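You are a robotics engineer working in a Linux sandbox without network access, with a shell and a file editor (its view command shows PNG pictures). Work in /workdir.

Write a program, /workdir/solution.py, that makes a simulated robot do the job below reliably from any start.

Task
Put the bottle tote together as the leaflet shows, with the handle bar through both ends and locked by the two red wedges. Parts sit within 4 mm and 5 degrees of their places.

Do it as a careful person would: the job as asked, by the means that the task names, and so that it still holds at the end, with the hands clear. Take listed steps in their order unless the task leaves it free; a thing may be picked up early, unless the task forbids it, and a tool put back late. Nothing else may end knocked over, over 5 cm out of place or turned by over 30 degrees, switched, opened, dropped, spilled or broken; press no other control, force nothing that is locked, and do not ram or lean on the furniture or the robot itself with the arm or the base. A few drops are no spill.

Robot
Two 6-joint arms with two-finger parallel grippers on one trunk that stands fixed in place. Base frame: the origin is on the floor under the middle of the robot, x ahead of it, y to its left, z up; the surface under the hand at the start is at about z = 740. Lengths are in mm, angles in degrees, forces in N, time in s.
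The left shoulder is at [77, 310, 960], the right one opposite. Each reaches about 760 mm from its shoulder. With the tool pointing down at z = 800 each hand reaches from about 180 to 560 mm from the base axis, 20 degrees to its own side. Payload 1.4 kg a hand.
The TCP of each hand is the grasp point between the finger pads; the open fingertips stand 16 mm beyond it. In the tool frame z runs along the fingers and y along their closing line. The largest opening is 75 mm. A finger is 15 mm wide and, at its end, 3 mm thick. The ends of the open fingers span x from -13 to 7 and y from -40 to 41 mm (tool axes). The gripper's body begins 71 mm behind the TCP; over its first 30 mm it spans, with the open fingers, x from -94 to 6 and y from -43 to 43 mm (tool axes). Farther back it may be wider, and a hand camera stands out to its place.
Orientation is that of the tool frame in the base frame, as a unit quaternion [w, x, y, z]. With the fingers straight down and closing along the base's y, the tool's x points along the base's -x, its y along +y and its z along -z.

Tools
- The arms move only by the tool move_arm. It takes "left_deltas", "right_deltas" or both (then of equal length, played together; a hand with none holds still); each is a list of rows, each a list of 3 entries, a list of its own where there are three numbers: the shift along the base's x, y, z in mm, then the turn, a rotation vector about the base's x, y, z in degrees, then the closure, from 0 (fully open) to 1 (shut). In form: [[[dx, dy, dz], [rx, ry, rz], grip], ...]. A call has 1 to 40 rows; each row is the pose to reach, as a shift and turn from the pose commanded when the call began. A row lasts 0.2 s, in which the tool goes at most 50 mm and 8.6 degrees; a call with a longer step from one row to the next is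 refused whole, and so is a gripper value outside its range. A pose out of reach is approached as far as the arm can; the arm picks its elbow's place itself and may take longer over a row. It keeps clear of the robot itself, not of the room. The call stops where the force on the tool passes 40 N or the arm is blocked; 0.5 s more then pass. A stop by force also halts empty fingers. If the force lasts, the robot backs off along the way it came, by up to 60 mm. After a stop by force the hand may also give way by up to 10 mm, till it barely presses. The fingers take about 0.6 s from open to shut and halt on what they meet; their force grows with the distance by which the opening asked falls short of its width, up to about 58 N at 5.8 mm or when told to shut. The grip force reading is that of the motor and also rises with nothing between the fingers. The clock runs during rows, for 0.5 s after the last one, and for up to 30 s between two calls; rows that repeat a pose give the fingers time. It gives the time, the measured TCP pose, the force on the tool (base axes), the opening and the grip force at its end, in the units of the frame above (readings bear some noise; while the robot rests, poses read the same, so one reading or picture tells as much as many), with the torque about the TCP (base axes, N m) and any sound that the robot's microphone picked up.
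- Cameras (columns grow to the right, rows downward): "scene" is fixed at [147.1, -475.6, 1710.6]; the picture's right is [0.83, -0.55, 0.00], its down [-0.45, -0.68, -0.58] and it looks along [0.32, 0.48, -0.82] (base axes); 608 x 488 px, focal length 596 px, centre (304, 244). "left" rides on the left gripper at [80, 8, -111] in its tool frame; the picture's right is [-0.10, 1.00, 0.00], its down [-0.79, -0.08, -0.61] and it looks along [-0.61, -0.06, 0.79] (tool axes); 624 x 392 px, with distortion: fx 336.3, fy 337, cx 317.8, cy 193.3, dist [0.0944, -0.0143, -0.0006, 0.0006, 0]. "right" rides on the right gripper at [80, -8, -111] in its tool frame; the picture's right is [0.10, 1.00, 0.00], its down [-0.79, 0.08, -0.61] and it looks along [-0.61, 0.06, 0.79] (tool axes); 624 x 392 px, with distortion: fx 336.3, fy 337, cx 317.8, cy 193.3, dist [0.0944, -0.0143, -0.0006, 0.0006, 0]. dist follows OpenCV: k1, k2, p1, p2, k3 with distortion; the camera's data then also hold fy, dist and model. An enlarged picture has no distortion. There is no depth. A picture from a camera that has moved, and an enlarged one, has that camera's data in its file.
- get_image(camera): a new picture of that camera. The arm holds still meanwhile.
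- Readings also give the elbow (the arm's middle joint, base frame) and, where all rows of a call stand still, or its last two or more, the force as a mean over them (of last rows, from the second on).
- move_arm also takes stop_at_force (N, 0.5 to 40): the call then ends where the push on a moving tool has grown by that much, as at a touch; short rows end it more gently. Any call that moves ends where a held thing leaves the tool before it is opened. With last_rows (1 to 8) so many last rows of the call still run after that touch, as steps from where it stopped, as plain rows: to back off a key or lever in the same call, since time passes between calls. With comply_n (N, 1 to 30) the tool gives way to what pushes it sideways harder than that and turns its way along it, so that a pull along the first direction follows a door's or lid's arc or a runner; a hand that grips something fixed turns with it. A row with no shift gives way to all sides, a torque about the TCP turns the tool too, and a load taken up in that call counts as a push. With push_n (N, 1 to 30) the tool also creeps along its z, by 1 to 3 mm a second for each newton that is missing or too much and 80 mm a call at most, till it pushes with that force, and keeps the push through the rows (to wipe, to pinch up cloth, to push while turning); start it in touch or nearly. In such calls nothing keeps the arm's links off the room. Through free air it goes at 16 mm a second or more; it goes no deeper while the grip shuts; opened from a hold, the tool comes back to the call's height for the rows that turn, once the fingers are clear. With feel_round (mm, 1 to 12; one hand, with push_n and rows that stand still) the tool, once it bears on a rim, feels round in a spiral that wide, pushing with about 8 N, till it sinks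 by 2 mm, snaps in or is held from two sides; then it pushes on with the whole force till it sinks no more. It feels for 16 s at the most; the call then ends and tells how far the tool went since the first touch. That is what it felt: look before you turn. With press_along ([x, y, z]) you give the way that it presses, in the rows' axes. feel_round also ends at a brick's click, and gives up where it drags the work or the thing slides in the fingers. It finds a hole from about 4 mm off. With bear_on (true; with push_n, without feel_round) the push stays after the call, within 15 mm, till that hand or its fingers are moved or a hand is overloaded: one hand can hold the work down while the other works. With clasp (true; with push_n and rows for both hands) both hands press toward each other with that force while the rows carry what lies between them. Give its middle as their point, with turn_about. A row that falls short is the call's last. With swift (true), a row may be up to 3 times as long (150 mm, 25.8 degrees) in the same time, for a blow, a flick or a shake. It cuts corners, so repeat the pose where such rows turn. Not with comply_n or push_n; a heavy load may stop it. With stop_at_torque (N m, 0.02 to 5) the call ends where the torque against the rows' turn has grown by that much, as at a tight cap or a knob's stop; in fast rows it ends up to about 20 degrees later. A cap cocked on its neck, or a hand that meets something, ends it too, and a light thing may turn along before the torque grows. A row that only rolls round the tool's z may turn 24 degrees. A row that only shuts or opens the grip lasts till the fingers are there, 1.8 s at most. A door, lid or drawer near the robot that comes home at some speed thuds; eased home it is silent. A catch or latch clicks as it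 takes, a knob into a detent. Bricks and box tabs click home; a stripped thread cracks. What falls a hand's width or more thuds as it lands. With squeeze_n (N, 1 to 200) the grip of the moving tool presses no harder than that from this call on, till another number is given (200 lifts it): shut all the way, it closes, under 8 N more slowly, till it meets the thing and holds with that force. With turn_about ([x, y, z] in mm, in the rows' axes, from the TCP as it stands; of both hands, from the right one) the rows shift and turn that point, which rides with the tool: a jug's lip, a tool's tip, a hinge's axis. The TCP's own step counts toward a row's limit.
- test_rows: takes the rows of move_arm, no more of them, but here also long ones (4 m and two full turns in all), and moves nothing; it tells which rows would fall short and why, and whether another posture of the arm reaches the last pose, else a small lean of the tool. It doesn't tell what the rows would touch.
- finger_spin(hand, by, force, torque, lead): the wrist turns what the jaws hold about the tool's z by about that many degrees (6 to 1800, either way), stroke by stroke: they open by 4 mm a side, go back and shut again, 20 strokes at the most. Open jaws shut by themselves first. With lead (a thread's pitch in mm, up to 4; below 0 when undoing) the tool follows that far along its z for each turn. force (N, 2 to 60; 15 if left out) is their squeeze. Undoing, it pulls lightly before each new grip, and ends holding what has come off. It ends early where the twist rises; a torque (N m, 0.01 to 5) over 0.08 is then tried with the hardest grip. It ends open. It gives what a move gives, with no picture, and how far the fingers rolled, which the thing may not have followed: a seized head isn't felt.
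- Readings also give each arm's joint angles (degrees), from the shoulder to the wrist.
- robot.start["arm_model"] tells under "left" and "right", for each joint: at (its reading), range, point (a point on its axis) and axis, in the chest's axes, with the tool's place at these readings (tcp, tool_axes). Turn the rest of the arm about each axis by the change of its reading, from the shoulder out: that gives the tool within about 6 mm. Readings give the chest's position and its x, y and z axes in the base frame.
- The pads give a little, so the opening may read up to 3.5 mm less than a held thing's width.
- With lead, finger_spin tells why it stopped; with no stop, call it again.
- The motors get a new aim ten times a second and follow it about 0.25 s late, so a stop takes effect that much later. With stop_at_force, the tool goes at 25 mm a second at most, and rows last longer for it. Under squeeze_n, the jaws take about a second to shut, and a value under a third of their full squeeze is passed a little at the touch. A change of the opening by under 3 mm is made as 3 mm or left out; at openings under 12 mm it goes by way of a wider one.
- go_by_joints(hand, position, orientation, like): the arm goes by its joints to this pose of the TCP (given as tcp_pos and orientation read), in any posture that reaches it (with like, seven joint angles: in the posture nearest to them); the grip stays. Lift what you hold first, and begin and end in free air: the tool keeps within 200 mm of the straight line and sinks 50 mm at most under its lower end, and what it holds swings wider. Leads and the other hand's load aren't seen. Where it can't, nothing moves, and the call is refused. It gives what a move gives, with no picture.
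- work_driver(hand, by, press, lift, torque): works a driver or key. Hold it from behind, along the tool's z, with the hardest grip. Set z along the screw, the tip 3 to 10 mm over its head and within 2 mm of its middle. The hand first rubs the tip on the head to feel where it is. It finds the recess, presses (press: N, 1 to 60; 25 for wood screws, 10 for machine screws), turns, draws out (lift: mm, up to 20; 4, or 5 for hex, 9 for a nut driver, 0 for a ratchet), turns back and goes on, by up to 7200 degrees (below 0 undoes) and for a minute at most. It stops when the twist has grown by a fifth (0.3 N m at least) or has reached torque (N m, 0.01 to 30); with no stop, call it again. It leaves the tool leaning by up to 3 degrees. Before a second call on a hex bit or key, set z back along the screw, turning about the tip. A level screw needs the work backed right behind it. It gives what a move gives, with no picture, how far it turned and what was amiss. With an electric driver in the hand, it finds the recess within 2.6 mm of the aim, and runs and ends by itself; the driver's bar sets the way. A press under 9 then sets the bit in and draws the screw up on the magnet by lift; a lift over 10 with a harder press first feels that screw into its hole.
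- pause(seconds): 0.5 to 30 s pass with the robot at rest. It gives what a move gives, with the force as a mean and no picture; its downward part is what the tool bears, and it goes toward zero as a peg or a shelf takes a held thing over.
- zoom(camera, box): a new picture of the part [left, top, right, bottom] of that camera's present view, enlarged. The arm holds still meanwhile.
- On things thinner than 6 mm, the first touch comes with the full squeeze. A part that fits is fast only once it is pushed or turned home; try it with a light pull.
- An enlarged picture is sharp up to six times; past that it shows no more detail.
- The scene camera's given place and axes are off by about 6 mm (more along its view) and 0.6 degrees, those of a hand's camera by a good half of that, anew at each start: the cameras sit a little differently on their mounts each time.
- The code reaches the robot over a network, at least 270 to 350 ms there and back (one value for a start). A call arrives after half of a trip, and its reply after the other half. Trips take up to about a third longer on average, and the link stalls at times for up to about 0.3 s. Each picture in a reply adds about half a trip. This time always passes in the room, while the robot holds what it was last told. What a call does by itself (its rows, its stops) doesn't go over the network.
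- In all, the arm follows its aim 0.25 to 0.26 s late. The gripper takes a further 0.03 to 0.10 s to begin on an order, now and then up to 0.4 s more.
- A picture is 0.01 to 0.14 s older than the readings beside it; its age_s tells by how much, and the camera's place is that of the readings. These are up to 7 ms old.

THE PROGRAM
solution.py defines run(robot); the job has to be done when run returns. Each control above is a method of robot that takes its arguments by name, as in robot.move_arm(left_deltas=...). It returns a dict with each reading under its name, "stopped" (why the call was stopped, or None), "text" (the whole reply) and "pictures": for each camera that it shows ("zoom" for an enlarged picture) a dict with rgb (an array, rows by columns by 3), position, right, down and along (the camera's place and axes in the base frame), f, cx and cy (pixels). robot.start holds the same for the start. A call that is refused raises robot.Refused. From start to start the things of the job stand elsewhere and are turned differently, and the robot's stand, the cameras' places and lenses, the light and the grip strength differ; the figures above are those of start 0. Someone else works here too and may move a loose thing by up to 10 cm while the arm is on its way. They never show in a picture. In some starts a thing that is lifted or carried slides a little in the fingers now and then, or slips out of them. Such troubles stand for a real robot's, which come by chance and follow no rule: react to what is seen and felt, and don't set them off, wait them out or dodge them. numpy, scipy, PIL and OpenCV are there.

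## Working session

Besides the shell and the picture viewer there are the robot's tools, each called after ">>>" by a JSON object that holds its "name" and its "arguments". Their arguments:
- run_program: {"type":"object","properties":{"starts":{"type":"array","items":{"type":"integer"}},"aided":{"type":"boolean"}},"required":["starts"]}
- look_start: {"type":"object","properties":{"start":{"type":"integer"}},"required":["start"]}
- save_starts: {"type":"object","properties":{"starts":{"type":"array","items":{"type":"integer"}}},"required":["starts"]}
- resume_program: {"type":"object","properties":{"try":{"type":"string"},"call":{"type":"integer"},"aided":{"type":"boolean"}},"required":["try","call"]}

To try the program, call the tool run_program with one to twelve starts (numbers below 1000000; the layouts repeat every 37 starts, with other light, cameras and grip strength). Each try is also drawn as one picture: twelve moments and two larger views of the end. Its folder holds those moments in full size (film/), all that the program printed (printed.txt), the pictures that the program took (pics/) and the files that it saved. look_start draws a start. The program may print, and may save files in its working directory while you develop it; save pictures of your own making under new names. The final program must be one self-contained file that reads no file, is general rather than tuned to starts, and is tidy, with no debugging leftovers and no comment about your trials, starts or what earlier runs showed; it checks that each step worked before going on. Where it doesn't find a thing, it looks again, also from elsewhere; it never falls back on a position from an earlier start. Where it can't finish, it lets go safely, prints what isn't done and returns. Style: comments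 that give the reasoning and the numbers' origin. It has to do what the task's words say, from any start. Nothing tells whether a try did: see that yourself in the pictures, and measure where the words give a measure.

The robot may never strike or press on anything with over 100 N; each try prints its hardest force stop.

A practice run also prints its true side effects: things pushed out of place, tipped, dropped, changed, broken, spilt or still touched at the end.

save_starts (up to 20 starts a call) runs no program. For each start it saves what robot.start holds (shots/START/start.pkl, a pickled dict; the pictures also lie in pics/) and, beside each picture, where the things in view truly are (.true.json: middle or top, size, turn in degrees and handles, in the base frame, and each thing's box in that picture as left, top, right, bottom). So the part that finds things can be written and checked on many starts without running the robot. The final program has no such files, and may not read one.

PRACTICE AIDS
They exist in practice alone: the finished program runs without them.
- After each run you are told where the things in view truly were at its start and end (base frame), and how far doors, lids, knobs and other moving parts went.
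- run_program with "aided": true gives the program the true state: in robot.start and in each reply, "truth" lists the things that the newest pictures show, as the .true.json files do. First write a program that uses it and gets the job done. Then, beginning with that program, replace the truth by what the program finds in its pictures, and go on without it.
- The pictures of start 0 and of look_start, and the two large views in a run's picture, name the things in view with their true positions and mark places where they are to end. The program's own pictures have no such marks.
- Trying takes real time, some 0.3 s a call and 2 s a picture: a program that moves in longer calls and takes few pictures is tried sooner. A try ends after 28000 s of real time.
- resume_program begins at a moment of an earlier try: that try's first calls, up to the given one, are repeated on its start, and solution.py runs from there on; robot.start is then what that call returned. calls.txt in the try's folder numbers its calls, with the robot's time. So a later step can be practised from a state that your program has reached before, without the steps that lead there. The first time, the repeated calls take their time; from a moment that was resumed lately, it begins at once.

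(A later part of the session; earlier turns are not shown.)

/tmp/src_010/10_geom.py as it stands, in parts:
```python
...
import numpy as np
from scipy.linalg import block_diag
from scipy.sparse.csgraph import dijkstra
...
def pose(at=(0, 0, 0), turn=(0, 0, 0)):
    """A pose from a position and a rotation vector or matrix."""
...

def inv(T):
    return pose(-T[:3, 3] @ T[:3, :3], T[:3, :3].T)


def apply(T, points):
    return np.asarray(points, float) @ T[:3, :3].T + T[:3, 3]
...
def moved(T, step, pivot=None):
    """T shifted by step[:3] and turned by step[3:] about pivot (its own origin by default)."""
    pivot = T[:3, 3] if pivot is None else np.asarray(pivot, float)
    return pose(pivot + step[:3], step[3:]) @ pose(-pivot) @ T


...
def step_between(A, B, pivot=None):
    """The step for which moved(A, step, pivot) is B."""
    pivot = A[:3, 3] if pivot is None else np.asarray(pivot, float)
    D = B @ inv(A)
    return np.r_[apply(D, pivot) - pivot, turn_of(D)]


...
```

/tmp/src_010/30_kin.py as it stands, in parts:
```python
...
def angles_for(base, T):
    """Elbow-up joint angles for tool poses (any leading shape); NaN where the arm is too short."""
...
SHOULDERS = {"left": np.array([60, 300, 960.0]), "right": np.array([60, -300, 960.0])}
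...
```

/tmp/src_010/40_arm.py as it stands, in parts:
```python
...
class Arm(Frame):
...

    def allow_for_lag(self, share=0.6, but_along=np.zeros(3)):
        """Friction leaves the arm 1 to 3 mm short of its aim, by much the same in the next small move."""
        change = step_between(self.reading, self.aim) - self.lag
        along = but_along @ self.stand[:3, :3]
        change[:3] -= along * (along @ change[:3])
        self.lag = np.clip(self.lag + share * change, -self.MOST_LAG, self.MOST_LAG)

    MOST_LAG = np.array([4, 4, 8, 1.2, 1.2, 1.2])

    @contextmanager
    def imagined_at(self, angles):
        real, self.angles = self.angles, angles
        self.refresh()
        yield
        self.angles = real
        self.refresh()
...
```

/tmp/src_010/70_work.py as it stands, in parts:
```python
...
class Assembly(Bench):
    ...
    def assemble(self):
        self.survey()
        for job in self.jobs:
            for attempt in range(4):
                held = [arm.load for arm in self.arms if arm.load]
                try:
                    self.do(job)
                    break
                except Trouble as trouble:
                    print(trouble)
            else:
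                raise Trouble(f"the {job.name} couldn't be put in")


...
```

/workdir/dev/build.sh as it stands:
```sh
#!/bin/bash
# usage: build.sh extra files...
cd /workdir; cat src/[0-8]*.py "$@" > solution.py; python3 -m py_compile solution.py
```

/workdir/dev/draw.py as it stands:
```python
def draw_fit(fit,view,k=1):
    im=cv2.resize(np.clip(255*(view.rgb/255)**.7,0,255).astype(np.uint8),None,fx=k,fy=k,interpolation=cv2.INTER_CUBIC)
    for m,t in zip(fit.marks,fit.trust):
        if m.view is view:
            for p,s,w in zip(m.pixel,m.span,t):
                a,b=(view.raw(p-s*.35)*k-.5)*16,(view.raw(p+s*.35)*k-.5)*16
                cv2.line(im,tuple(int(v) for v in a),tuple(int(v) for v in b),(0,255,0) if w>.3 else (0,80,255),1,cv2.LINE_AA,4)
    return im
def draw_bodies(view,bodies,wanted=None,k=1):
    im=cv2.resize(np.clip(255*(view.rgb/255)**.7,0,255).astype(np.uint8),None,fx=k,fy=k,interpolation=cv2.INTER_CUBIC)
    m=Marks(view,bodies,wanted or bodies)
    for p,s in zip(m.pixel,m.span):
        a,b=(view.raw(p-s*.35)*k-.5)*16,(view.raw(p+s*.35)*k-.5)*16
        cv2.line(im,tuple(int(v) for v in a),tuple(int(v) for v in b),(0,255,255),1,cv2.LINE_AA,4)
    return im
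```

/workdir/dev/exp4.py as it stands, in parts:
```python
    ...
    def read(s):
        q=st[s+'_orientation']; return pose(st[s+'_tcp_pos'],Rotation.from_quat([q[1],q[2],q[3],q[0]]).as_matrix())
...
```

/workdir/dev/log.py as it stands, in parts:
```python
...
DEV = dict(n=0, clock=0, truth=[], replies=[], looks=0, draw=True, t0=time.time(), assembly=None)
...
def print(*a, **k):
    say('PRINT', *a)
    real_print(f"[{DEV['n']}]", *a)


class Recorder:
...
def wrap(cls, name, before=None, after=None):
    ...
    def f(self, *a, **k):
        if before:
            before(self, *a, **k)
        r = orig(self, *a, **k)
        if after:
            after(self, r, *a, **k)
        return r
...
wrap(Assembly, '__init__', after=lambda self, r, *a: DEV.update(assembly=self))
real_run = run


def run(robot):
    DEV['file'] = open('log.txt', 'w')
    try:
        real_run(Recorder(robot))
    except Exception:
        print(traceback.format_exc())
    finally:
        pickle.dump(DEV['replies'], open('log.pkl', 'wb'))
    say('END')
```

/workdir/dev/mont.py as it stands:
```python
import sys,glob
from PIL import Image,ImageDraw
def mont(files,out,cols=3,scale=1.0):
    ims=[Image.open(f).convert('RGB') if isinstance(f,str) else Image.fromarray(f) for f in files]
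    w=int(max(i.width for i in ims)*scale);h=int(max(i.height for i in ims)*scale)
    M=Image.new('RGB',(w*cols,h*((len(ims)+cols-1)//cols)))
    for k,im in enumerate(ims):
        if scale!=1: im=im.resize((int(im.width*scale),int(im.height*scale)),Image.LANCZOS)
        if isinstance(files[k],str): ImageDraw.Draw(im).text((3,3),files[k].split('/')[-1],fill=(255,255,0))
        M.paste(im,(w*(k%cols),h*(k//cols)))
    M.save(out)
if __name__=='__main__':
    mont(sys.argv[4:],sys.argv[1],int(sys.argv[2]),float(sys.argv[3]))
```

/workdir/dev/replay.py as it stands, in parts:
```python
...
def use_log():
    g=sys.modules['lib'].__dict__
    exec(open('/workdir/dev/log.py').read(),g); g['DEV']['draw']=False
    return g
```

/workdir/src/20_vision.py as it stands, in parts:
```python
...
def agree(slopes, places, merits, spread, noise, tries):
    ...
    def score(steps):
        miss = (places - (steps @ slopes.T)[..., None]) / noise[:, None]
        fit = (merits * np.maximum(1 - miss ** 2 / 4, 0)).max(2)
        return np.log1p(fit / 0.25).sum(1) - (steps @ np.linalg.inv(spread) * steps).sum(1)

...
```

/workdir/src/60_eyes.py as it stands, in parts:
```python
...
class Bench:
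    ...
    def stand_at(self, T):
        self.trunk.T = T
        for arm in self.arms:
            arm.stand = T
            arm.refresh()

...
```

```bash
cd /workdir && sed -n '23,200p' runs/013_start0/log.txt | grep -v '^  File\|^    ' | cut -c1-260
```

```text
[ 30   115s r   76] end TAKE left far end cost 2.1 act 0.0 at [-19.   0. 150.] z [0.87, 0.0, -0.5] x [-0.5  0.  -0.9] open 34 back 60.0
[ 33   125s r   83]    look l:68/0.82 s:163/0.84 | far end 89/0.86 c0.99 [-14.8 255.4  93.6] yaw 0.4 up [-0.1  0. ] sd[0.17, 0.28, 0.31, 0.12, 0.11, 0.16] ERR [ 0.2  0.4 -0.4] yaw 0.4 truetilt 0
[ 37   133s r   87]    gripped 11.6 of 12.0 lag [ 1.6  0.2  0.8  0.1 -0.2 -0.2]
[ 38   135s r   90] end PUT left far end cost 2.1 act 0.0 at [-19.  -0. 150.] z [0.87, -0.0, -0.5] x [-0.5  0.  -0.9] open 29 back 60.0
[ 40   148s r  105]    watcher [-176.8 -239.7  282.4]
[ 44   148s r  109]    look l:34/0.76 r:327/0.80 s:185/0.89 | far end 175/0.76 c0.97 [ -2.7 -87.9 123.7] yaw -0.8 up [ 1.1 -1.9] sd[1.06, 0.23, 0.8, 0.16, 0.18, 0.15] ERR [ 0.3  0.1 -0.3] yaw 0.2 truetilt 2
[ 44   148s r  109]      left 22.2 astray 10.3 lag [0. 0. 0. 0. 0. 0.]
[ 44   148s r  109]      advance to 13.0
[ 48   152s r  117]    look l:39/0.80 r:164/0.86 s:164/0.95 | far end 148/0.80 c0.97 [ -2.6 -91.6 112.4] yaw -0.4 up [ 0.9 -0.8] sd[0.67, 0.19, 0.52, 0.13, 0.14, 0.13] ERR [-0.6  0.4  0.4] yaw -0.4 truetilt 1
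[ 48   152s r  117]      left 10.4 astray 4.2 lag [ 1.  -1.   2.6 -0.4 -0.5  0.2]
[ 48   152s r  117]      advance to 11.5
[ 49   156s r  119]      advance to 11.5
[ 50   158s r  121]      advance to 11.5
[ 51   159s r  123]      advance to 2.0
[ 55   161s r  128]    look l:39/0.78 r:168/0.86 s:163/0.94 | far end 131/0.80 c0.97 [  0.3 -93.8 108.7] yaw 0.0 up [-0.  0.] sd[0.58, 0.19, 0.47, 0.14, 0.14, 0.13] ERR [ 0.3  0.2 -0.3] yaw 0.0 truetilt 0
[ 55   161s r  128]      left 5.3 astray 0.3 lag [ 2.6 -2.3  7.9 -1.1 -1.2  0.4]
[ 55   161s r  128]      advance to -3.0
[ 59   166s r  135]    look l:41/0.77 r:168/0.87 s:169/0.96 | far end 129/0.78 c0.97 [  0.6 -93.9 103.1] yaw -0.0 up [-0.  -0.1] sd[0.53, 0.18, 0.45, 0.13, 0.13, 0.12] ERR [ 0.6  1.1 -0.9] yaw -0.0 truetilt 0
[ 59   166s r  135]      left -0.3 astray 0.6 lag [ 2.6 -2.3  7.9 -1.1 -1.2  0.4]
[ 65   173s r  144]    look l:53/0.88 r:169/0.86 s:192/0.91 | far end 175/0.82 c1.00 [  0.3 -93.8 103.1] yaw 0.0 up [ 0.  -0.1] sd[0.2, 0.2, 0.39, 0.08, 0.09, 0.07] ERR [ 0.3  0.2 -0.9] yaw 0.0 truetilt 0
[ 65   173s r  145] end TAKE left near end cost 2.0 act 0.0 at [  4.   0. 182.] z [0.77, 0.0, -0.64] x [-0.6  0.  -0.8] open 34 back 60.0
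[ 69   187s r  152]    look l:28/0.93 s:84/0.94 | near end 83/0.97 c1.00 [-14.5 320.8  93. ] yaw 0.4 up [-0.   0.5] sd[0.38, 0.66, 0.59, 0.23, 0.11, 0.26] ERR [ 0.5  0.8 -1. ] yaw 0.4 truetilt 0
[ 73   195s r  157]    gripped 11.6 of 12.0 lag [ 2.1  0.2  0.9  0.  -0.3  0.3]
[ 74   197s r  160] end PUT left near end cost 1.9 act 0.0 at [  4.   0. 182.] z [0.77, 0.0, -0.64] x [-0.6 -0.  -0.8] open 29 back 60.0
[ 76   208s r  172]    watcher [ -41.3 -131.2  418.3]
[ 80   208s r  177]    look l:28/0.88 r:204/0.76 s:175/0.84 | near end 186/0.81 c1.00 [-10.   97.9 126.4] yaw -0.5 up [ 2.1 -0.8] sd[0.85, 0.23, 0.32, 0.17, 0.18, 0.2] ERR [-0.   0.9 -0.6] yaw 0.5 truetilt 2
[ 80   208s r  177]      left 26.2 astray 13.7 lag [0. 0. 0. 0. 0. 0.]
[ 80   208s r  177]      advance to 13.0
[ 84   213s r  184]    look l:31/0.82 r:96/0.77 s:148/0.80 | near end 177/0.79 c0.99 [ -6.1  95.4 112. ] yaw -0.4 up [ 1.4 -0.4] sd[0.58, 0.2, 0.28, 0.14, 0.13, 0.15] ERR [-0.1  0.4  0. ] yaw -0.4 truetilt 1
[ 84   213s r  184]      left 10.7 astray 8.5 lag [ 2.4 -0.5  2.8 -0.3 -0.8  0.2]
[ 84   213s r  184]      advance to 11.5
[ 85   217s r  187]      advance to 11.5
[ 86   218s r  188]      advance to 11.5
[ 87   220s r  190]      advance to 2.0
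[ 91   222s r  196]    look l:27/0.84 r:109/0.81 s:138/0.71 | near end 164/0.80 c0.99 [ -0.4  94.8 108.1] yaw 0.2 up [ 0.  -0.1] sd[0.53, 0.19, 0.26, 0.14, 0.14, 0.13] ERR [-0.4  0.8  0.1] yaw 0.2 truetilt 0
[ 91   222s r  196]      left 4.7 astray 1.4 lag [ 4.  -1.5  7.4 -0.8 -1.2  0.4]
[ 91   222s r  196]      advance to -3.0
[ 95   226s r  204]    look l:30/0.86 r:106/0.77 s:9/1.00 | near end 93/0.82 c0.99 [ -0.2  94.5 104. ] yaw 0.4 up [ 0.  -0.1] sd[0.49, 0.2, 0.26, 0.15, 0.15, 0.15] ERR [-0.2  0.5 -0. ] yaw 0.4 truetilt 0
[ 95   226s r  204]      left 0.6 astray 1.3 lag [ 4.  -1.5  7.4 -0.8 -1.2  0.4]
[101   233s r  213]    look l:26/1.00 r:106/0.76 s:0/0.00 | near end 79/0.78 c0.99 [ -0.4  95.4 104. ] yaw 0.4 up [ 0.  -0.1] sd[0.19, 0.28, 0.38, 0.15, 0.12, 0.13] ERR [-0.4  1.4  0. ] yaw 0.4 truetilt 0
[101   233s r  216] long divider TAKE right long divider cost 2.8 act 0.0 at [43.  0. 81.] z [0.0, 0.0, -1.0] x [ 1. -0.  0.] open 30 back 60.0
[106   252s r  226]    look r:408/0.92 s:0/0.00 | long divider 59/0.94 c1.00 [  30.4 -280.2   37.8] yaw -89.9 up [-0.3 -0.1] sd[0.27, 0.38, 0.58, 0.32, 0.38, 0.12] ERR [ 0.4 -0.2 -0.2] yaw 0.1 truetilt 0
[110   261s r  230]    gripped 7.3 of 8.0 lag [-0.2 -0.5 -2.9  0.2  0.2  0. ]
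[111   263s r  234] long divider PUT right long divider cost 3.5 act 0.5 at [43.  0. 81.] z [0.0, -0.0, -1.0] x [1. 0. 0.] open 24 back 60.0
[113   278s r  246]    watcher [-275.4  232.1  219.7]
[118   278s r  251]    look r:238/0.58 l:243/0.84 s:0/0.00 | long divider 99/0.85 c0.99 [-107.9   -2.8  130.4] yaw -130.1 up [-8.8  1.4] sd[0.25, 0.23, 0.47, 0.19, 0.24, 0.16] ERR [ 0.1 -0.8  0.4] yaw -0.1 truetilt 8
[118   278s r  251]      left 84.2 astray 6.2 lag [0. 0. 0. 0. 0. 0.]
[118   278s r  251]      advance to 34.2
[122   288s r  262]    look r:105/0.72 l:84/0.75 s:0/0.00 | long divider 62/0.87 c0.87 [-7.8  2.4 81.2] yaw -130.0 up [-8.2  0.1] sd[0.29, 0.28, 0.39, 0.2, 0.21, 0.22] ERR [ 1.2 -0.6  0.2] yaw 0.0 truetilt 8
[122   288s r  262]      left 34.1 astray 16.3 lag [ 0.8  0.2  0.3  0.1 -0.   0.2]
[122   288s r  262]      advance to 13.0
[126   296s r  276] PRINT Traceback (most recent call last):
ValueError: Non-positive determinant (left-handed or null coordinate frame) in rotation matrix 0: [[ 6.1e+116  5.4e+117 -9.0e+117]
 [ 5.4e+117  4.7e+118 -8.0e+118]
 [-9.0e+117 -8.0e+118  1.3e+119]].

[126   296s r  276] END
```

View /workdir/runs/013_start0/film.png

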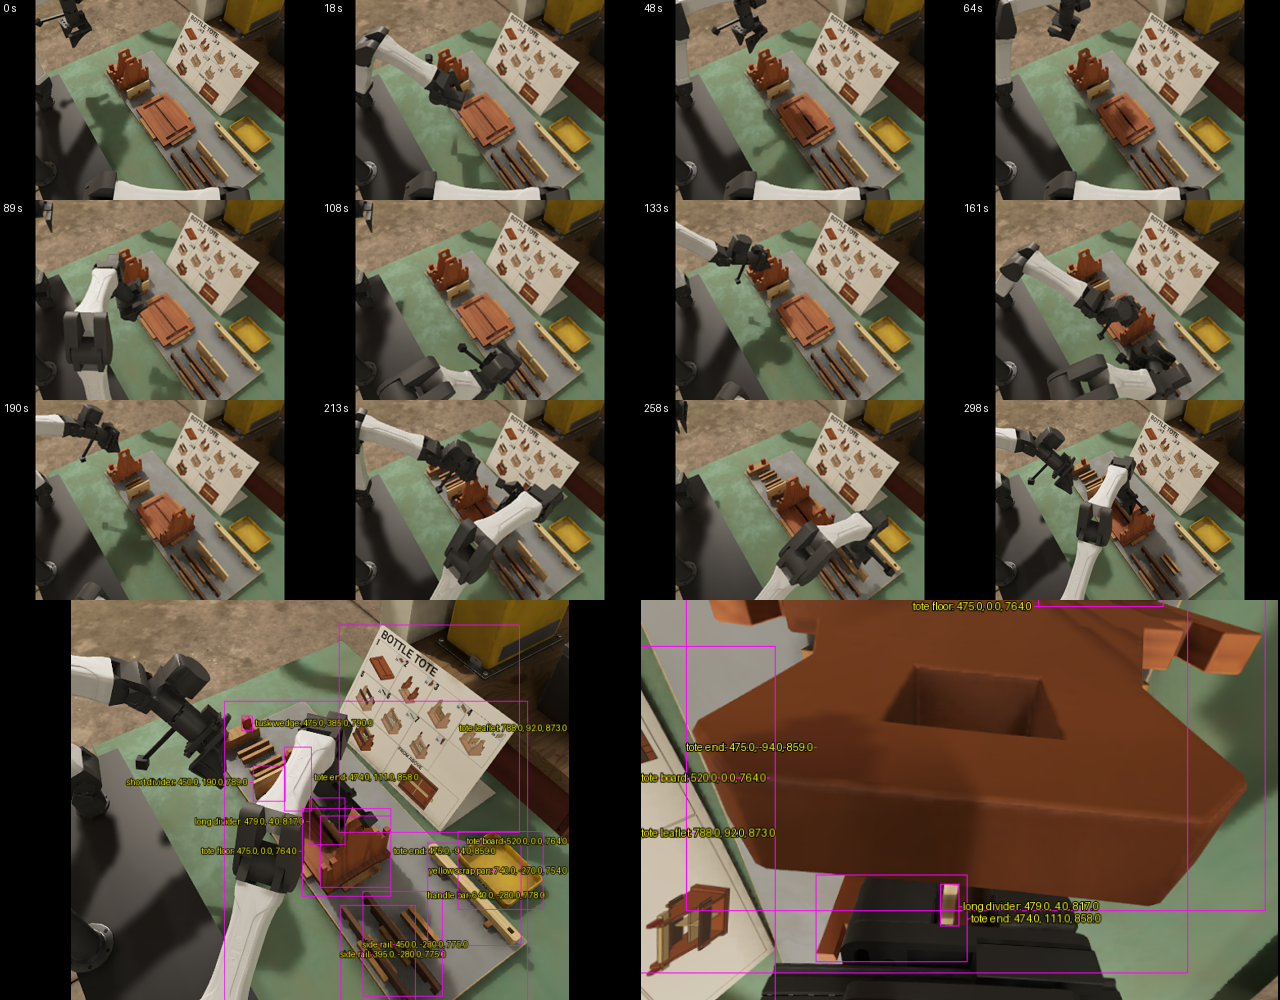

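```bash
cd /workdir && python3 - <<'E'
s=open('src/10_geom.py').read()
s=s.replace('''def inv(T):
    return pose(-T[:3, 3] @ T[:3, :3], T[:3, :3].T)


''','')
s=s.replace("from scipy.linalg import block_diag","from numpy.linalg import inv\nfrom scipy.linalg import block_diag")
open('src/10_geom.py','w').write(s)
E
sed -i 's/np\.linalg\.inv(/inv(/g' src/*.py; cat dev/lib.py
cat > dev/lags.py <<'E'
from lib import *
np.set_printoptions(precision=2,suppress=True,linewidth=220)
def rd(r,side):
    w,x,y,z=r[side+'_orientation']; return pose(r[side+'_tcp_pos'],Rotation.from_quat([x,y,z,w]).as_matrix())
def lags(folder):
    log=pickle.load(open(folder+'/log.pkl','rb'))
    aim={s:rd(log[0][2],s) for s in ('left','right')}; prev={s:angles_for(SHOULDERS[s],aim[s]) for s in aim}
    out=[]
    for k,(n,kw,r) in enumerate(log):
        if n!='move_arm': continue
        for s in aim:
            if s+'_deltas' in kw:
                rows=kw[s+'_deltas']
                path=np.array([angles_for(SHOULDERS[s],aim[s])]+[angles_for(SHOULDERS[s],moved(aim[s],np.r_[row[0],row[1]])) for row in rows])
                aim[s]=moved(aim[s],np.r_[rows[-1][0],rows[-1][1]])
                T=rd(r,s); q=angles_for(SHOULDERS[s],T)
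                out.append(dict(k=k,side=s,path=path,q=q,q0=prev[s],T=T,aim=aim[s],op=r[s+'_opening'],force=r[s+'_force'],torque=r[s+'_torque'],stopped=r['stopped'],gf=r[s+'_grasp_force']))
                prev[s]=q
                if r['stopped']: aim[s]=T
    return out
if __name__=='__main__':
    for o in lags(sys.argv[1]):
        if len(sys.argv)>2 and o['side']!=sys.argv[2]: continue
        p=o['path']; d=p[-1]-p[max(0,len(p)-6)]
        print(f"{o['k']:3d} {o['side'][0]} n{len(p)-1:2d} op{o['op']:4.0f} lagq",p[-1]-o['q'],'lastdir',d.round(1),'lag',step_between(o['T'],o['aim'])[:3].round(1),'F',np.round(o['force']).astype(int))
E
python3 dev/lags.py runs/013_start0
```

```text
import glob,pickle,time,sys
for _f in sorted(glob.glob('/workdir/src/[1-8]*.py')): exec(compile(open(_f).read(),_f,'exec'))
from mont import mont
np.set_printoptions(precision=2,suppress=True,linewidth=170)
def campose(P): return pose(P['position'],Rotation.from_matrix(np.array([P['right'],P['down'],P['along']]).T).as_matrix())
exec(open('/workdir/dev/draw.py').read())
  2 l n15 op  75 lagq [-0.25  0.3  -0.23 -0.07 -0.1  -0.27] lastdir [ -6.4   1.1  -1.1  -2.4  -3.  -21.5] lag [ 1.1 -1.9 -0.3] F [0 0 0]
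  4 l n37 op  75 lagq [ 0.09  0.38  0.18 -0.15 -0.03  0.  ] lastdir [ -1.3   8.1   6.5 -12.8  -0.3  -2.1] lag [-0.1  0.7 -2.7] F [1 0 1]
  6 l n13 op  75 lagq [ 0.16 -0.02  0.29 -0.29 -0.24  0.17] lastdir [  3.3   0.5  -8.9   3.1 -10.9  10.1] lag [ 0.5  0.3 -1.3] F [0 0 0]
  8 l n30 op  75 lagq [ 0.1   0.4  -0.08  0.07 -0.19 -0.11] lastdir [  9.7   1.    3.5   0.1  -4.6 -21.6] lag [ 0.3  0.2 -1.6] F [-2 -1  0]
  9 l n30 op  75 lagq [ 0.01  0.02  0.31 -0.16 -0.15 -0.07] lastdir [-8.1  4.6  2.7 -2.9 -5.5 -9.6] lag [-0.4 -0.6 -0.8] F [0 0 0]
 11 l n39 op  75 lagq [ 0.05 -0.3   0.09 -0.19  0.06  0.14] lastdir [-11.2  -1.5  -2.   -0.9   7.8  14.7] lag [0.2 0.6 1.1] F [-2  1 -1]
 12 l n38 op  75 lagq [ 0.01  0.36 -0.06 -0.14  0.13  0.38] lastdir [-4.9  4.8  1.9 -2.9  6.  11.4] lag [ 0.5 -0.3 -2.3] F [0 1 0]
 14 l n28 op  75 lagq [ 0.14 -0.26  0.02 -0.02 -0.28  0.  ] lastdir [ 11.   -4.6   3.   -0.6  -4.8 -11.8] lag [-0.5  0.1  0.9] F [-2 -1 -3]
 15 l n27 op  75 lagq [ 0.11 -0.09  0.02  0.01 -0.04 -0.32] lastdir [ 6.2 -2.5  1.6 -0.3 -2.7 -6.5] lag [-0.2 -0.1  0.3] F [1 1 0]
 16 r n12 op  75 lagq [ 0.2   0.35 -0.5   0.08 -0.06  0.01] lastdir [10.8  3.8 -3.7 -1.9  3.5 -6.8] lag [1.8 1.1 0.2] F [-1  0  0]
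 18 r n32 op  75 lagq [-0.13 -0.21  0.2  -0.19  0.25  0.46] lastdir [-4.5  0.1  3.8 -2.8  4.3  7.9] lag [-0.  -0.3  1.1] F [0 0 1]
 20 r n27 op  75 lagq [ 0.04  0.34 -0.48  0.43 -0.22  0.24] lastdir [ 12.7   0.6  -5.1   2.7 -10.5   4.9] lag [0.5 0.2 0. ] F [0 0 0]
 22 r n29 op  75 lagq [-0.09  0.1  -0.32  0.35 -0.38  0.11] lastdir [ -2.4   0.3   2.1  -0.9  -1.3 -19.3] lag [ 0.9 -0.9  1.7] F [0 0 0]
 24 r n24 op  75 lagq [ 0.11 -0.29  0.47 -0.62 -0.23  0.19] lastdir [ -4.6  -6.5   3.7 -10.    7.   21.8] lag [-0.2  0.2  0.5] F [1 0 0]
 25 r n23 op  75 lagq [ 0.01  0.55  0.26 -0.72  0.08  0.51] lastdir [-1.7  1.7  7.9 -6.5  4.2 13.6] lag [-0.3  0.2 -2. ] F [0 0 0]
 27 r n24 op  75 lagq [-0.   -0.17  0.19 -0.22 -0.39 -0.12] lastdir [ -8.6   0.3  -9.2  14.6  -2.6 -12.7] lag [-1.  -0.7 -0.1] F [ 0  0 -1]
 31 l n27 op  34 lagq [-0.29  0.01  0.35 -0.5   0.37  0.14] lastdir [ -5.4   0.4   3.3 -18.6   2.8   9.5] lag [-0.4 -0.4 -0.9] F [ 0  1 -1]
 34 l n 3 op  34 lagq [ 0.04  0.03 -0.2   0.23 -0.02  0.12] lastdir [ 0.3  2.6 -0.8 -2.  -0.1  0.1] lag [0.3 0.2 0.5] F [-1  0 -1]
 35 l n 6 op  34 lagq [ 0.19  0.26 -0.18 -0.27 -0.25  0.36] lastdir [ 1.4  9.8 -2.9 -6.9 -1.2  0.8] lag [1.6 0.5 0.5] F [-1  0  0]
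 36 l n 3 op  34 lagq [ 0.12  0.23 -0.26 -0.27 -0.18  0.33] lastdir [ 0.5  3.6 -1.3 -2.5 -0.5  0.4] lag [2.  0.2 1.1] F [0 0 0]
 37 l n 3 op  12 lagq [ 0.05  0.12 -0.28 -0.1   0.16 -0.2 ] lastdir [0. 0. 0. 0. 0. 0.] lag [1.8 0.4 1.5] F [0 0 1]
 38 l n 6 op  12 lagq [ 0.19 -0.6  -0.62 -1.12 -0.2   0.43] lastdir [ 0.  -4.5 -4.1  8.6 -0.   0. ] lag [ 6.5 -0.1 11.7] F [ 0  0 -2]
 39 l n31 op  12 lagq [-0.15 -0.08 -0.83 -0.69  1.08 -0.21] lastdir [-4.   4.7 -4.5  1.1  3.2 -2.9] lag [ 3.5 -3.1  8.9] F [ 0  0 -2]
 40 r n20 op  75 lagq [ 0.1   0.37 -0.01 -0.19  0.38  0.18] lastdir [ 6.4  1.1  5.9 -9.6  7.4 10. ] lag [-0.2  1.  -0.6] F [-1 -1  1]
 45 l n 7 op  12 lagq [-0.08 -0.16 -0.07 -0.78  0.55 -0.11] lastdir [-0.   0.4  1.  -1.4  0.  -0. ] lag [ 1.7 -1.6  4.3] F [ 0 -2  0]
 49 l n 3 op  12 lagq [-0.08 -0.25  0.23 -1.61  0.62 -0.17] lastdir [-0.1  0.   0.2 -0.9  0.3 -0.1] lag [ 2.6 -2.6  5.1] F [ 0  0 -1]
 50 l n 3 op  12 lagq [-0.07 -0.35 -0.14 -1.07  0.61 -0.07] lastdir [-0.  -0.1  0.2 -0.7  0.2 -0.1] lag [ 2.6 -2.3  7.2] F [-1  0 -1]
 51 l n 4 op  12 lagq [-0.07 -0.51 -0.2  -1.03  0.67 -0.03] lastdir [ 0.  -0.1 -0.2  0.1  0.1  0. ] lag [ 2.7 -2.3  9.1] F [-1  0 -1]
 52 l n 5 op  12 lagq [-0.04 -0.2   0.31 -1.65  0.55 -0.1 ] lastdir [ 0.   0.5  1.1 -1.6  0.  -0. ] lag [ 2.6 -2.1  4.1] F [ 0  1 -1]
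 56 l n 7 op  12 lagq [-0.08 -0.23  0.12 -1.34  0.63 -0.25] lastdir [ 0.   0.3  0.5 -0.8 -0.   0. ] lag [ 2.3 -2.3  5. ] F [1 1 0]
 60 l n 2 op  12 lagq [ 0.   -0.03  0.02 -0.07 -0.08  0.  ] lastdir [ 0.1  0.2 -0.1  1.3 -0.6  0.2] lag [ 0.  -0.3  0.2] F [0 0 0]
 61 l n 2 op  29 lagq [-0.03 -0.1   0.3  -0.33 -0.14 -0.03] lastdir [0. 0. 0. 0. 0. 0.] lag [-0.5 -0.4 -0.4] F [-2  0  0]
 62 l n 9 op  29 lagq [-0.17 -0.34 -0.05  0.63  0.37 -0.44] lastdir [-2.8 -3.4  1.4  4.3  1.8 -3.1] lag [-1.5  0.9  2.6] F [-1  0  1]
 66 r n20 op  75 lagq [ 0.05 -0.39  0.18  0.03 -0.15  0.05] lastdir [-6.3 -1.1 -5.8  9.4 -7.2 -9.8] lag [-0.7  1.   0.9] F [0 0 0]
 67 l n30 op  34 lagq [ 0.3  -0.25  0.28 -0.4  -0.36  0.4 ] lastdir [ 4.9 -2.1  3.3 -2.3 -3.9  5.6] lag [0.  1.1 0.7] F [ 1  0 -1]
 70 l n 3 op  34 lagq [ 0.17  0.01  0.05 -0.44  0.02  0.06] lastdir [ 0.5  1.9 -0.1 -1.7 -0.2  0.6] lag [1.1 1.3 0.8] F [-1  0  0]
 71 l n 7 op  34 lagq [-0.12  0.21 -0.27 -0.32  0.39 -0.27] lastdir [-0.2  5.9 -1.  -5.2  0.3 -0.2] lag [2.3 0.2 1.3] F [0 0 0]
 72 l n 3 op  34 lagq [-0.13  0.26 -0.24 -0.38  0.35 -0.34] lastdir [-0.3  2.8 -0.8 -2.2  0.3 -0.3] lag [2.3 0.1 0.9] F [0 1 1]
 73 l n 3 op  12 lagq [-0.1   0.28 -0.38  0.37  0.22 -0.23] lastdir [0. 0. 0. 0. 0. 0.] lag [ 0.6 -0.2 -0.3] F [1 1 0]
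 74 l n 6 op  12 lagq [ 0.1  -0.66 -0.67 -0.64 -0.06 -0.18] lastdir [-0.  -2.1 -5.   7.1  0.  -0. ] lag [ 4.8  0.7 10.9] F [ 0  0 -2]
 75 l n20 op  12 lagq [-0.09 -0.19 -0.57 -0.95  0.72  0.05] lastdir [-9.3  9.1 -1.8  5.2 11.6  1. ] lag [ 5.  -1.7  8. ] F [ 0  0 -2]
 76 r n21 op  75 lagq [ 0.08  0.41 -0.28  0.25  0.2   0.16] lastdir [10.5  5.1 -3.2 -1.6  7.8 12. ] lag [ 0.3  0.9 -1.1] F [0 0 1]
 81 l n 9 op  12 lagq [ 0.04 -0.2   0.03 -1.28  0.4   0.04] lastdir [ 0.   0.3  1.1 -1.5 -0.   0. ] lag [ 4.  -0.8  4.7] F [0 0 0]
 85 l n 3 op  12 lagq [ 0.   -0.23 -0.08 -1.38  0.5  -0.01] lastdir [-0.  -0.   0.2 -1.1  0.4 -0. ] lag [ 4.6 -1.3  6.1] F [ 0  1 -1]
 86 l n 3 op  12 lagq [ 0.06 -0.3  -0.27 -1.15  0.37 -0.07] lastdir [ 0.  -0.  -0.2 -0.2  0.1 -0. ] lag [ 4.7 -1.3  7.2] F [ 0  1 -2]
 87 l n 3 op  12 lagq [-0.02 -0.46 -0.19 -1.22  0.43 -0.21] lastdir [ 0.  -0.1 -0.3  0.3 -0.1 -0.1] lag [ 4.4 -1.8  8.1] F [ 0  0 -1]
 88 l n 6 op  12 lagq [ 0.03 -0.05 -0.28 -1.08  0.1  -0.16] lastdir [ 0.   0.4  1.  -1.4 -0.   0. ] lag [ 4.3 -2.2  5. ] F [ 0  0 -1]
 92 l n 7 op  12 lagq [ 0.13 -0.04 -0.05 -1.43 -0.11 -0.01] lastdir [ 0.   0.2  0.6 -0.8 -0.   0. ] lag [ 4.5 -2.   4.1] F [ 0  0 -1]
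 96 l n 2 op  12 lagq [ 0.01  0.07 -0.12  0.12  0.13 -0.07] lastdir [-0.1  0.   0.   1.4  0.1  0. ] lag [0.3 0.3 0.1] F [0 0 0]
 97 l n 2 op  29 lagq [ 0.03  0.04 -0.08  0.05  0.02 -0.09] lastdir [0. 0. 0. 0. 0. 0.] lag [0.3 0.1 0.1] F [0 0 0]
 98 l n 9 op  29 lagq [-0.15 -0.2  -0.04  0.48  0.28 -0.26] lastdir [-2.3 -4.6  0.6  4.9  1.6 -1.8] lag [-1.5  0.5  0.7] F [ 1 -2  0]
102 l n27 op  29 lagq [ 0.11 -0.1  -0.18  0.07 -0.03  0.09] lastdir [12.  -0.2 -2.5  7.2 -3.2  2.9] lag [-0.3  0.4  1.2] F [0 0 0]
103 r n33 op  30 lagq [ 0.    0.14  0.23 -0.22  0.15 -0.51] lastdir [ -0.2   1.8  -0.3   3.2   1.2 -17.6] lag [ 0.   0.4 -2.1] F [ 0 -1  0]
107 r n 3 op  30 lagq [-0.29  0.08  0.44 -0.58  0.49 -0.54] lastdir [-0.3  0.2  1.6 -1.9  0.4 -0.3] lag [ 0.4 -0.8 -2.9] F [-2 -1  0]
108 r n 7 op  30 lagq [-0.18  0.36  0.25 -0.32  0.31 -0.26] lastdir [-0.2  1.6  3.8 -5.5  0.3 -0.4] lag [-0.6 -0.5 -3.9] F [1 0 0]
109 r n 3 op  30 lagq [-0.15  0.35 -0.   -0.12  0.23 -0.15] lastdir [ 0.   1.   1.4 -2.2  0.   0. ] lag [-0.2 -0.6 -2.8] F [0 0 1]
110 r n 3 op   7 lagq [-0.05  0.31 -0.06 -0.16  0.05 -0.06] lastdir [0. 0. 0. 0. 0. 0.] lag [ 0.4 -0.3 -2.1] F [-1  0  0]
111 r n 6 op   7 lagq [-0.13 -0.69 -0.36  0.2   0.26 -0.26] lastdir [-0.  -1.8 -3.7  5.6  0.  -0. ] lag [ 2.3 -0.1  6.4] F [-1  0 -1]
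112 r n34 op   7 lagq [ 0.07  0.24 -0.17 -0.28 -0.36  0.07] lastdir [ 1.4  4.4  3.2 -7.5 -0.1  1.4] lag [ 1.6  1.1 -0.7] F [0 0 0]
113 l n22 op  75 lagq [ 0.08 -0.24  0.31 -0.24 -0.24 -0.15] lastdir [-8.8 -2.5  5.7 -6.7 -3.4 -0.8] lag [-0.7 -0.2 -0.1] F [1 1 0]
119 r n25 op   7 lagq [-0.1   0.15 -0.38  0.07  0.18 -0.34] lastdir [-1.   3.3 -4.2  0.9  0.1 -1. ] lag [1.3 0.3 0.4] F [ 0  0 -1]
123 r n25 op   7 lagq [ 0.63  0.11  0.14 -1.03  1.81 -0.39] lastdir [-0.2  2.  -3.4  2.3  0.3 -5.5] lag [-3.1 10.8 -3.1] F [-2 -2  0]
```

```bash
cd /workdir && python3 - <<'E'
s=open('dev/log.py').read()
s=s.replace('''real_run = run
''','''

def snapshot(a, *args):
    name = lambda p: p and p.name
    side = lambda f: f and f.side
    pickle.dump(dict(n=DEV['n'], start=DEV['start'], trunk=a.trunk.T, pivot=a.trunk.pivot, scene=a.scene.local, tint=a.scene.tint, floor=a.floor.T,
                     parts={p.name: (p.local, side(p.parent)) for p in a.parts}, lost=[p.name for p in a.lost], jobs=[name(j.part) for j in a.jobs],
                     arms=[({k: v for k, v in vars(arm).items() if isinstance(v, (np.ndarray, float, int, bool, np.bool_))}, arm.camera.tint, name(arm.load)) for arm in a.arms]),
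                open(f"state_{DEV['n']:03d}.pkl", 'wb'))


def restore(a, state):
    named = {p.name: p for p in a.parts}
    a.trunk.pivot, a.scene.local, a.scene.tint, a.floor.T = state['pivot'], state['scene'], state['tint'], state['floor']
    for arm, (fields, tint, load) in zip(a.arms, state['arms']):
        vars(arm).update({k: v for k, v in fields.items() if k in vars(arm)})
        arm.camera.tint, arm.load = tint, named.get(load)
    a.stand_at(state['trunk'])
    for name, (local, side) in state['parts'].items():
        named[name].local, named[name].parent = local, next((arm for arm in a.arms if arm.side == side), None)
    a.lost = [named[n] for n in state['lost']]
    for job, n in zip(a.jobs, state['jobs']):
        job.part = named.get(n)


wrap(Assembly, 'plan', before=snapshot)
real_run = run
RESUME = None
''')
s=s.replace('''    try:
        real_run(Recorder(robot))
''','''    try:
        recorder = Recorder(robot)
        DEV['start'] = DEV['replies'][0][2]
        if RESUME:
            state = pickle.load(open(RESUME, 'rb'))
            DEV['start'], DEV['n'] = state['start'], state['n']
            recorder.start = dict(state['start'], pictures={k: dict(p, rgb=cv2.imdecode(p['rgb'], 1)) for k, p in state['start']['pictures'].items()})
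            Bench.survey = lambda self: restore(self, state)
        real_run(recorder)
''')
open('dev/log.py','w').write(s)
s=open('src/70_work.py').read()
s=s.replace('''            for attempt in range(4):
                held = [arm.load for arm in self.arms if arm.load]
                try:
''','''            if job.part:
                continue
            for attempt in range(4):
                try:
''')
open('src/70_work.py','w').write(s)
s=open('src/40_arm.py').read()
s=s.replace("np.array([4, 4, 8, 1.2, 1.2, 1.2])","np.array([8, 6, 14, 2.5, 2.5, 2.5])")
open('src/40_arm.py','w').write(s)
E
cat > dev/resume.sh <<'E'
#!/bin/bash
# usage: resume.sh runs/013_start0 101
cd /workdir; echo "RESUME = '/workdir/$1/state_$(printf %03d $2).pkl'" > /tmp/resume.py; dev/build.sh dev/log.py "${@:3}" /tmp/resume.py
E
chmod +x dev/resume.sh; dev/build.sh dev/log.py; head -5 runs/013_start0/calls.txt | cut -c1-200;  tail -2 runs/013_start0/calls.txt | cut -c1-200
cat > dev/show.sh <<'E'
#!/bin/bash
# usage: show.sh run-folder [from call] [to call]
awk -v a=${2:-30} -v b=${3:-99999} '{ if (match($0,/^\[ *[0-9]+/)) n=substr($0,2,RLENGTH-1)+0; if (n>=a && n<=b) print }' $1/log.txt | sed -E 's/^\[ *([0-9]+) +[0-9]+s r *[0-9]+\]/\1/; s/ sd\[[^]]*\]//; s/ +/ /g; s/\[ /[/g' | cut -c1-230
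E
chmod +x dev/show.sh
```

```text
1 0.3 s get_image
2 8.7 s move_arm
3 9.0 s get_image
4 17.9 s move_arm
5 18.2 s get_image
125 296.7 s zoom
126 297.3 s zoom
```

>>> {"name": "run_program", "arguments": {"starts": [0], "aided": true}}

```text
start 0: the program ran to its end; ended at 1421 s after 977 calls; force stops 0; side effects: wj rail is still touched; picture: runs/014_start0/film.png
truly, at the start (base frame, mm): tote end middle [460.0, 320.0, 849.0], turned 0.0 degrees; tote end middle [460.0, 255.0, 849.0], turned 0.0 degrees; long divider middle [505.0, -280.0, 793.0], turned -90.0 degrees; short divider middle [450.0, 190.0, 789.0], turned 0.0 degrees; side rail middle [395.0, -280.0, 775.0], turned -90.0 degrees; side rail middle [450.0, -280.0, 775.0], turned -90.0 degrees; handle bar middle [640.0, -280.0, 778.0], turned -90.0 degrees; tusk wedge middle [405.0, 385.0, 790.0], turned 0.0 degrees; tusk wedge middle [475.0, 385.0, 790.0], turned 0.0 degrees
truly, at the end (base frame, mm): tote end middle [476.0, 94.0, 859.0], turned 1.0 degrees; tote end middle [476.0, -94.0, 859.0], turned 0.0 degrees; long divider middle [476.0, 0.0, 803.0], turned -90.0 degrees; short divider middle [476.0, -1.0, 807.0], turned 0.0 degrees; side rail middle [544.0, 1.0, 833.0], turned -90.0 degrees; side rail middle [543.0, 1.0, 896.0], turned -90.0 degrees; handle bar middle [640.0, -280.0, 778.0], turned -90.0 degrees; tusk wedge middle [405.0, 385.0, 790.0], turned 0.0 degrees; tusk wedge middle [475.0, 385.0, 790.0], turned 0.0 degrees; tote floor middle [476.0, 0.0, 764.0], turned -90.0 degrees; tote board middle [520.0, 0.0, 764.0], turned -90.0 degrees; tote leaflet middle [788.0, 92.0, 873.0], turned -87.0 degrees; yellow scrap pan middle [740.0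, -270.0, 754.0], turned -90.0 degrees
[218] the end doesn't go in
[522] the short divider doesn't go in
[614] the rail isn't home
[746] the rail doesn't go in
[860] the rail doesn't go in
[976] the rail doesn't go in
[976] the rail couldn't be put in
```

```bash
cd /workdir; dev/show.sh runs/014_start0 31 140
```

```text
33 look l:66/0.82 s:162/0.84 | far end 89/0.86 c0.99 [-14.8 255.4 93.6] yaw 0.4 up [-0.1 0. ] ERR [0.2 0.4 -0.4] yaw 0.4 truetilt 0
37 gripped 11.6 of 12.0 lag [1.1 0.1 0.8 -0.1 -0.3 0.2]
38 end PUT left far end cost 2.1 act 0.0 at [-19. -0. 150.] z [0.87, 0.0, -0.5] x [-0.5 -0. -0.9] open 29 back 60.0
40 watcher [-176.8 -240. 282.5]
44 look l:24/0.67 r:318/0.79 s:166/0.88 | far end 165/0.76 c0.97 [-4.5 -89.4 121.9] yaw -0.8 up [1.3 -2.1] ERR [-0.5 0.6 -0.1] yaw 0.2 truetilt 2
44 left 20.7 astray 9.1 lag [0. 0. 0. 0. 0. 0.]
44 advance to 13.0
48 look l:28/0.62 r:173/0.91 s:170/0.94 | far end 168/0.87 c0.95 [-4.3 -92.2 111.3] yaw -0.7 up [1. -0.7] ERR [0.7 0.8 -0.7] yaw 0.3 truetilt 1
48 left 9.4 astray 6.1 lag [1.8 -1.1 3.1 -0.5 -0.7 0.4]
48 advance to 11.5
49 advance to 11.5
50 advance to 11.5
51 advance to 2.0
55 look l:19/0.56 r:164/0.84 s:168/0.95 | far end 134/0.81 c0.95 [-0.1 -93.6 108.9] yaw 0.1 up [-0.1 0.1] ERR [-0.1 0.4 -1.1] yaw 0.1 truetilt 0
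55 left 5.7 astray 0.6 lag [3.2 -2. 9.2 -1.2 -1.2 0.5]
55 advance to -3.0
59 look l:25/0.56 r:161/0.83 s:170/0.96 | far end 133/0.80 c0.95 [0.3 -93.6 103.3] yaw 0.1 up [-0.1 -0.1] ERR [0.3 0.4 -0.7] yaw 0.1 truetilt 0
59 left -0.0 astray 0.8 lag [3.2 -2. 9.2 -1.2 -1.2 0.5]
65 look l:33/0.69 r:170/0.86 s:187/0.89 | far end 164/0.79 c1.00 [-0.1 -93.2 103. ] yaw 0.1 up [-0. 0.] ERR [0.9 0.8 -1. ] yaw 0.1 truetilt 0
65 end TAKE left near end cost 2.0 act 0.0 at [4. 0. 182.] z [0.77, 0.0, -0.64] x [-0.6 0. -0.8] open 34 back 60.0
69 look l:30/0.97 s:83/0.94 | near end 83/0.98 c1.00 [-14.5 320.8 93. ] yaw 0.4 up [-0. 0.5] ERR [0.5 0.8 -1. ] yaw 0.4 truetilt 0
74 gripped 11.6 of 12.0 lag [1.4 0.3 1.1 -0.1 -0.1 0.2]
75 end PUT left near end cost 1.9 act 0.0 at [4. 0. 182.] z [0.77, -0.0, -0.64] x [-0.6 0. -0.8] open 29 back 60.0
77 watcher [-40.4 -131.5 418.9]
81 look l:29/0.81 r:206/0.77 s:175/0.84 | near end 191/0.81 c1.00 [-7.6 98.6 126. ] yaw -0.6 up [1.4 -0.8] ERR [0.4 0.6 -0. ] yaw 0.4 truetilt 2
81 left 24.8 astray 10.2 lag [0. 0. 0. 0. 0. 0.]
81 advance to 13.0
85 look l:33/0.79 r:88/0.72 s:142/0.79 | near end 177/0.81 c1.00 [-5.4 96.5 112.8] yaw -0.4 up [1.3 -0.5] ERR [-0.4 0.5 -0.2] yaw -0.4 truetilt 1
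85 left 11.2 astray 7.6 lag [2.1 -1. 2.3 -0.4 -0.7 0.2]
85 advance to 11.5
86 advance to 11.5
87 advance to 11.5
88 advance to 2.0
92 look l:21/0.68 r:104/0.71 s:166/0.79 | near end 177/0.78 c1.00 [1.1 93.2 111.2] yaw -0.0 up [-0. -0.1] ERR [0.1 0.2 0.2] yaw -0.0 truetilt 0
92 left 7.8 astray 1.1 lag [4.1 -2.3 6.8 -0.7 -1.6 0.2]
92 advance to 11.8
96 look l:21/0.58 r:101/0.69 s:153/0.74 | near end 172/0.75 c1.00 [-0.2 93.4 110.9] yaw -0.0 up [0.3 -0.1] ERR [-0.2 0.4 -0.1] yaw -0.0 truetilt 0
96 left 7.8 astray 0.7 lag [3.9 -2. 9.1 -0.8 -1.7 0.3]
96 advance to 11.5
97 advance to 11.5
98 advance to 11.5
99 advance to 2.0
103 look l:24/0.77 r:101/0.77 s:156/0.81 | near end 181/0.81 c0.99 [-0.6 94.8 110.5] yaw 0.1 up [-0.3 -0. ] ERR [0.4 -0.2 0.5] yaw 0.1 truetilt 0
103 left 7.4 astray 1.1 lag [3.4 -1.5 9.9 -0.8 -1.7 0.3]
103 advance to 11.4
107 look l:23/0.77 r:96/0.74 s:158/0.81 | near end 173/0.78 c0.99 [-1.1 95.1 114.3] yaw 0.2 up [-0. -0.2] ERR [-0.1 0.1 0.3] yaw 0.2 truetilt 0
107 left 10.9 astray 1.7 lag [4.2 -2. 10.3 -0.8 -1.7 0.2]
107 advance to 11.5
108 advance to 11.5
109 advance to 2.0
113 look l:17/0.59 r:108/0.75 s:141/0.71 | near end 172/0.75 c0.99 [1.2 92.7 112.2] yaw -0.0 up [-0.4 0.2] ERR [0.2 0.7 0.2] yaw -0.0 truetilt 0
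113 left 9.2 astray 1.7 lag [5.1 -2.1 9.6 -0.8 -1.6 0.3]
113 advance to 13.2
117 look l:19/0.63 r:104/0.78 s:143/0.72 | near end 175/0.76 c0.99 [-0.3 93.8 114.8] yaw -0.0 up [0.2 -0.1] ERR [-0.3 0.8 -0.2] yaw -0.0 truetilt 0
117 left 11.6 astray 0.6 lag [5. -2.3 10.6 -0.9 -1.6 0.3]
117 advance to 11.5
118 advance to 11.5
119 advance to 2.0
123 look l:25/0.83 r:107/0.72 s:148/0.70 | near end 177/0.78 c0.99 [2.1 93.3 111.4] yaw -0.1 up [-0.4 0.1] ERR [0.1 0.3 0.4] yaw -0.1 truetilt 0
123 left 8.5 astray 2.7 lag [5.1 -2. 10.7 -1. -1.8 0.3]
123 advance to 12.5
127 look l:28/0.85 r:104/0.77 s:136/0.70 | near end 179/0.77 c0.99 [-0.5 94.4 113.8] yaw 0.0 up [0.3 -0.2] ERR [-0.5 0.4 0.8] yaw 0.0 truetilt 0
127 left 10.8 astray 1.2 lag [5.3 -2.1 11.8 -1.1 -2. 0.4]
127 advance to 11.5
128 advance to 11.5
129 advance to 11.5
130 advance to 2.0
134 look l:27/0.79 r:109/0.75 s:152/0.73 | near end 175/0.77 c0.99 [0.1 94.1 110. ] yaw 0.0 up [-0.2 0.1] ERR [0.1 0.1 1. ] yaw 0.0 truetilt 0
134 left 6.7 astray 0.3 lag [4.3 -1.7 10.9 -1.2 -1.8 0.3]
134 advance to 10.7
138 look l:25/0.81 r:108/0.79 s:136/0.70 | near end 180/0.78 c0.99 [0.1 94.1 114.1] yaw 0.1 up [0. -0.1] ERR [0.1 0.1 1.1] yaw 0.1 truetilt 0
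138 left 10.6 astray 0.4 lag [4.2 -1.8 10.9 -1.2 -1.9 0.2]
138 advance to 2.0
```

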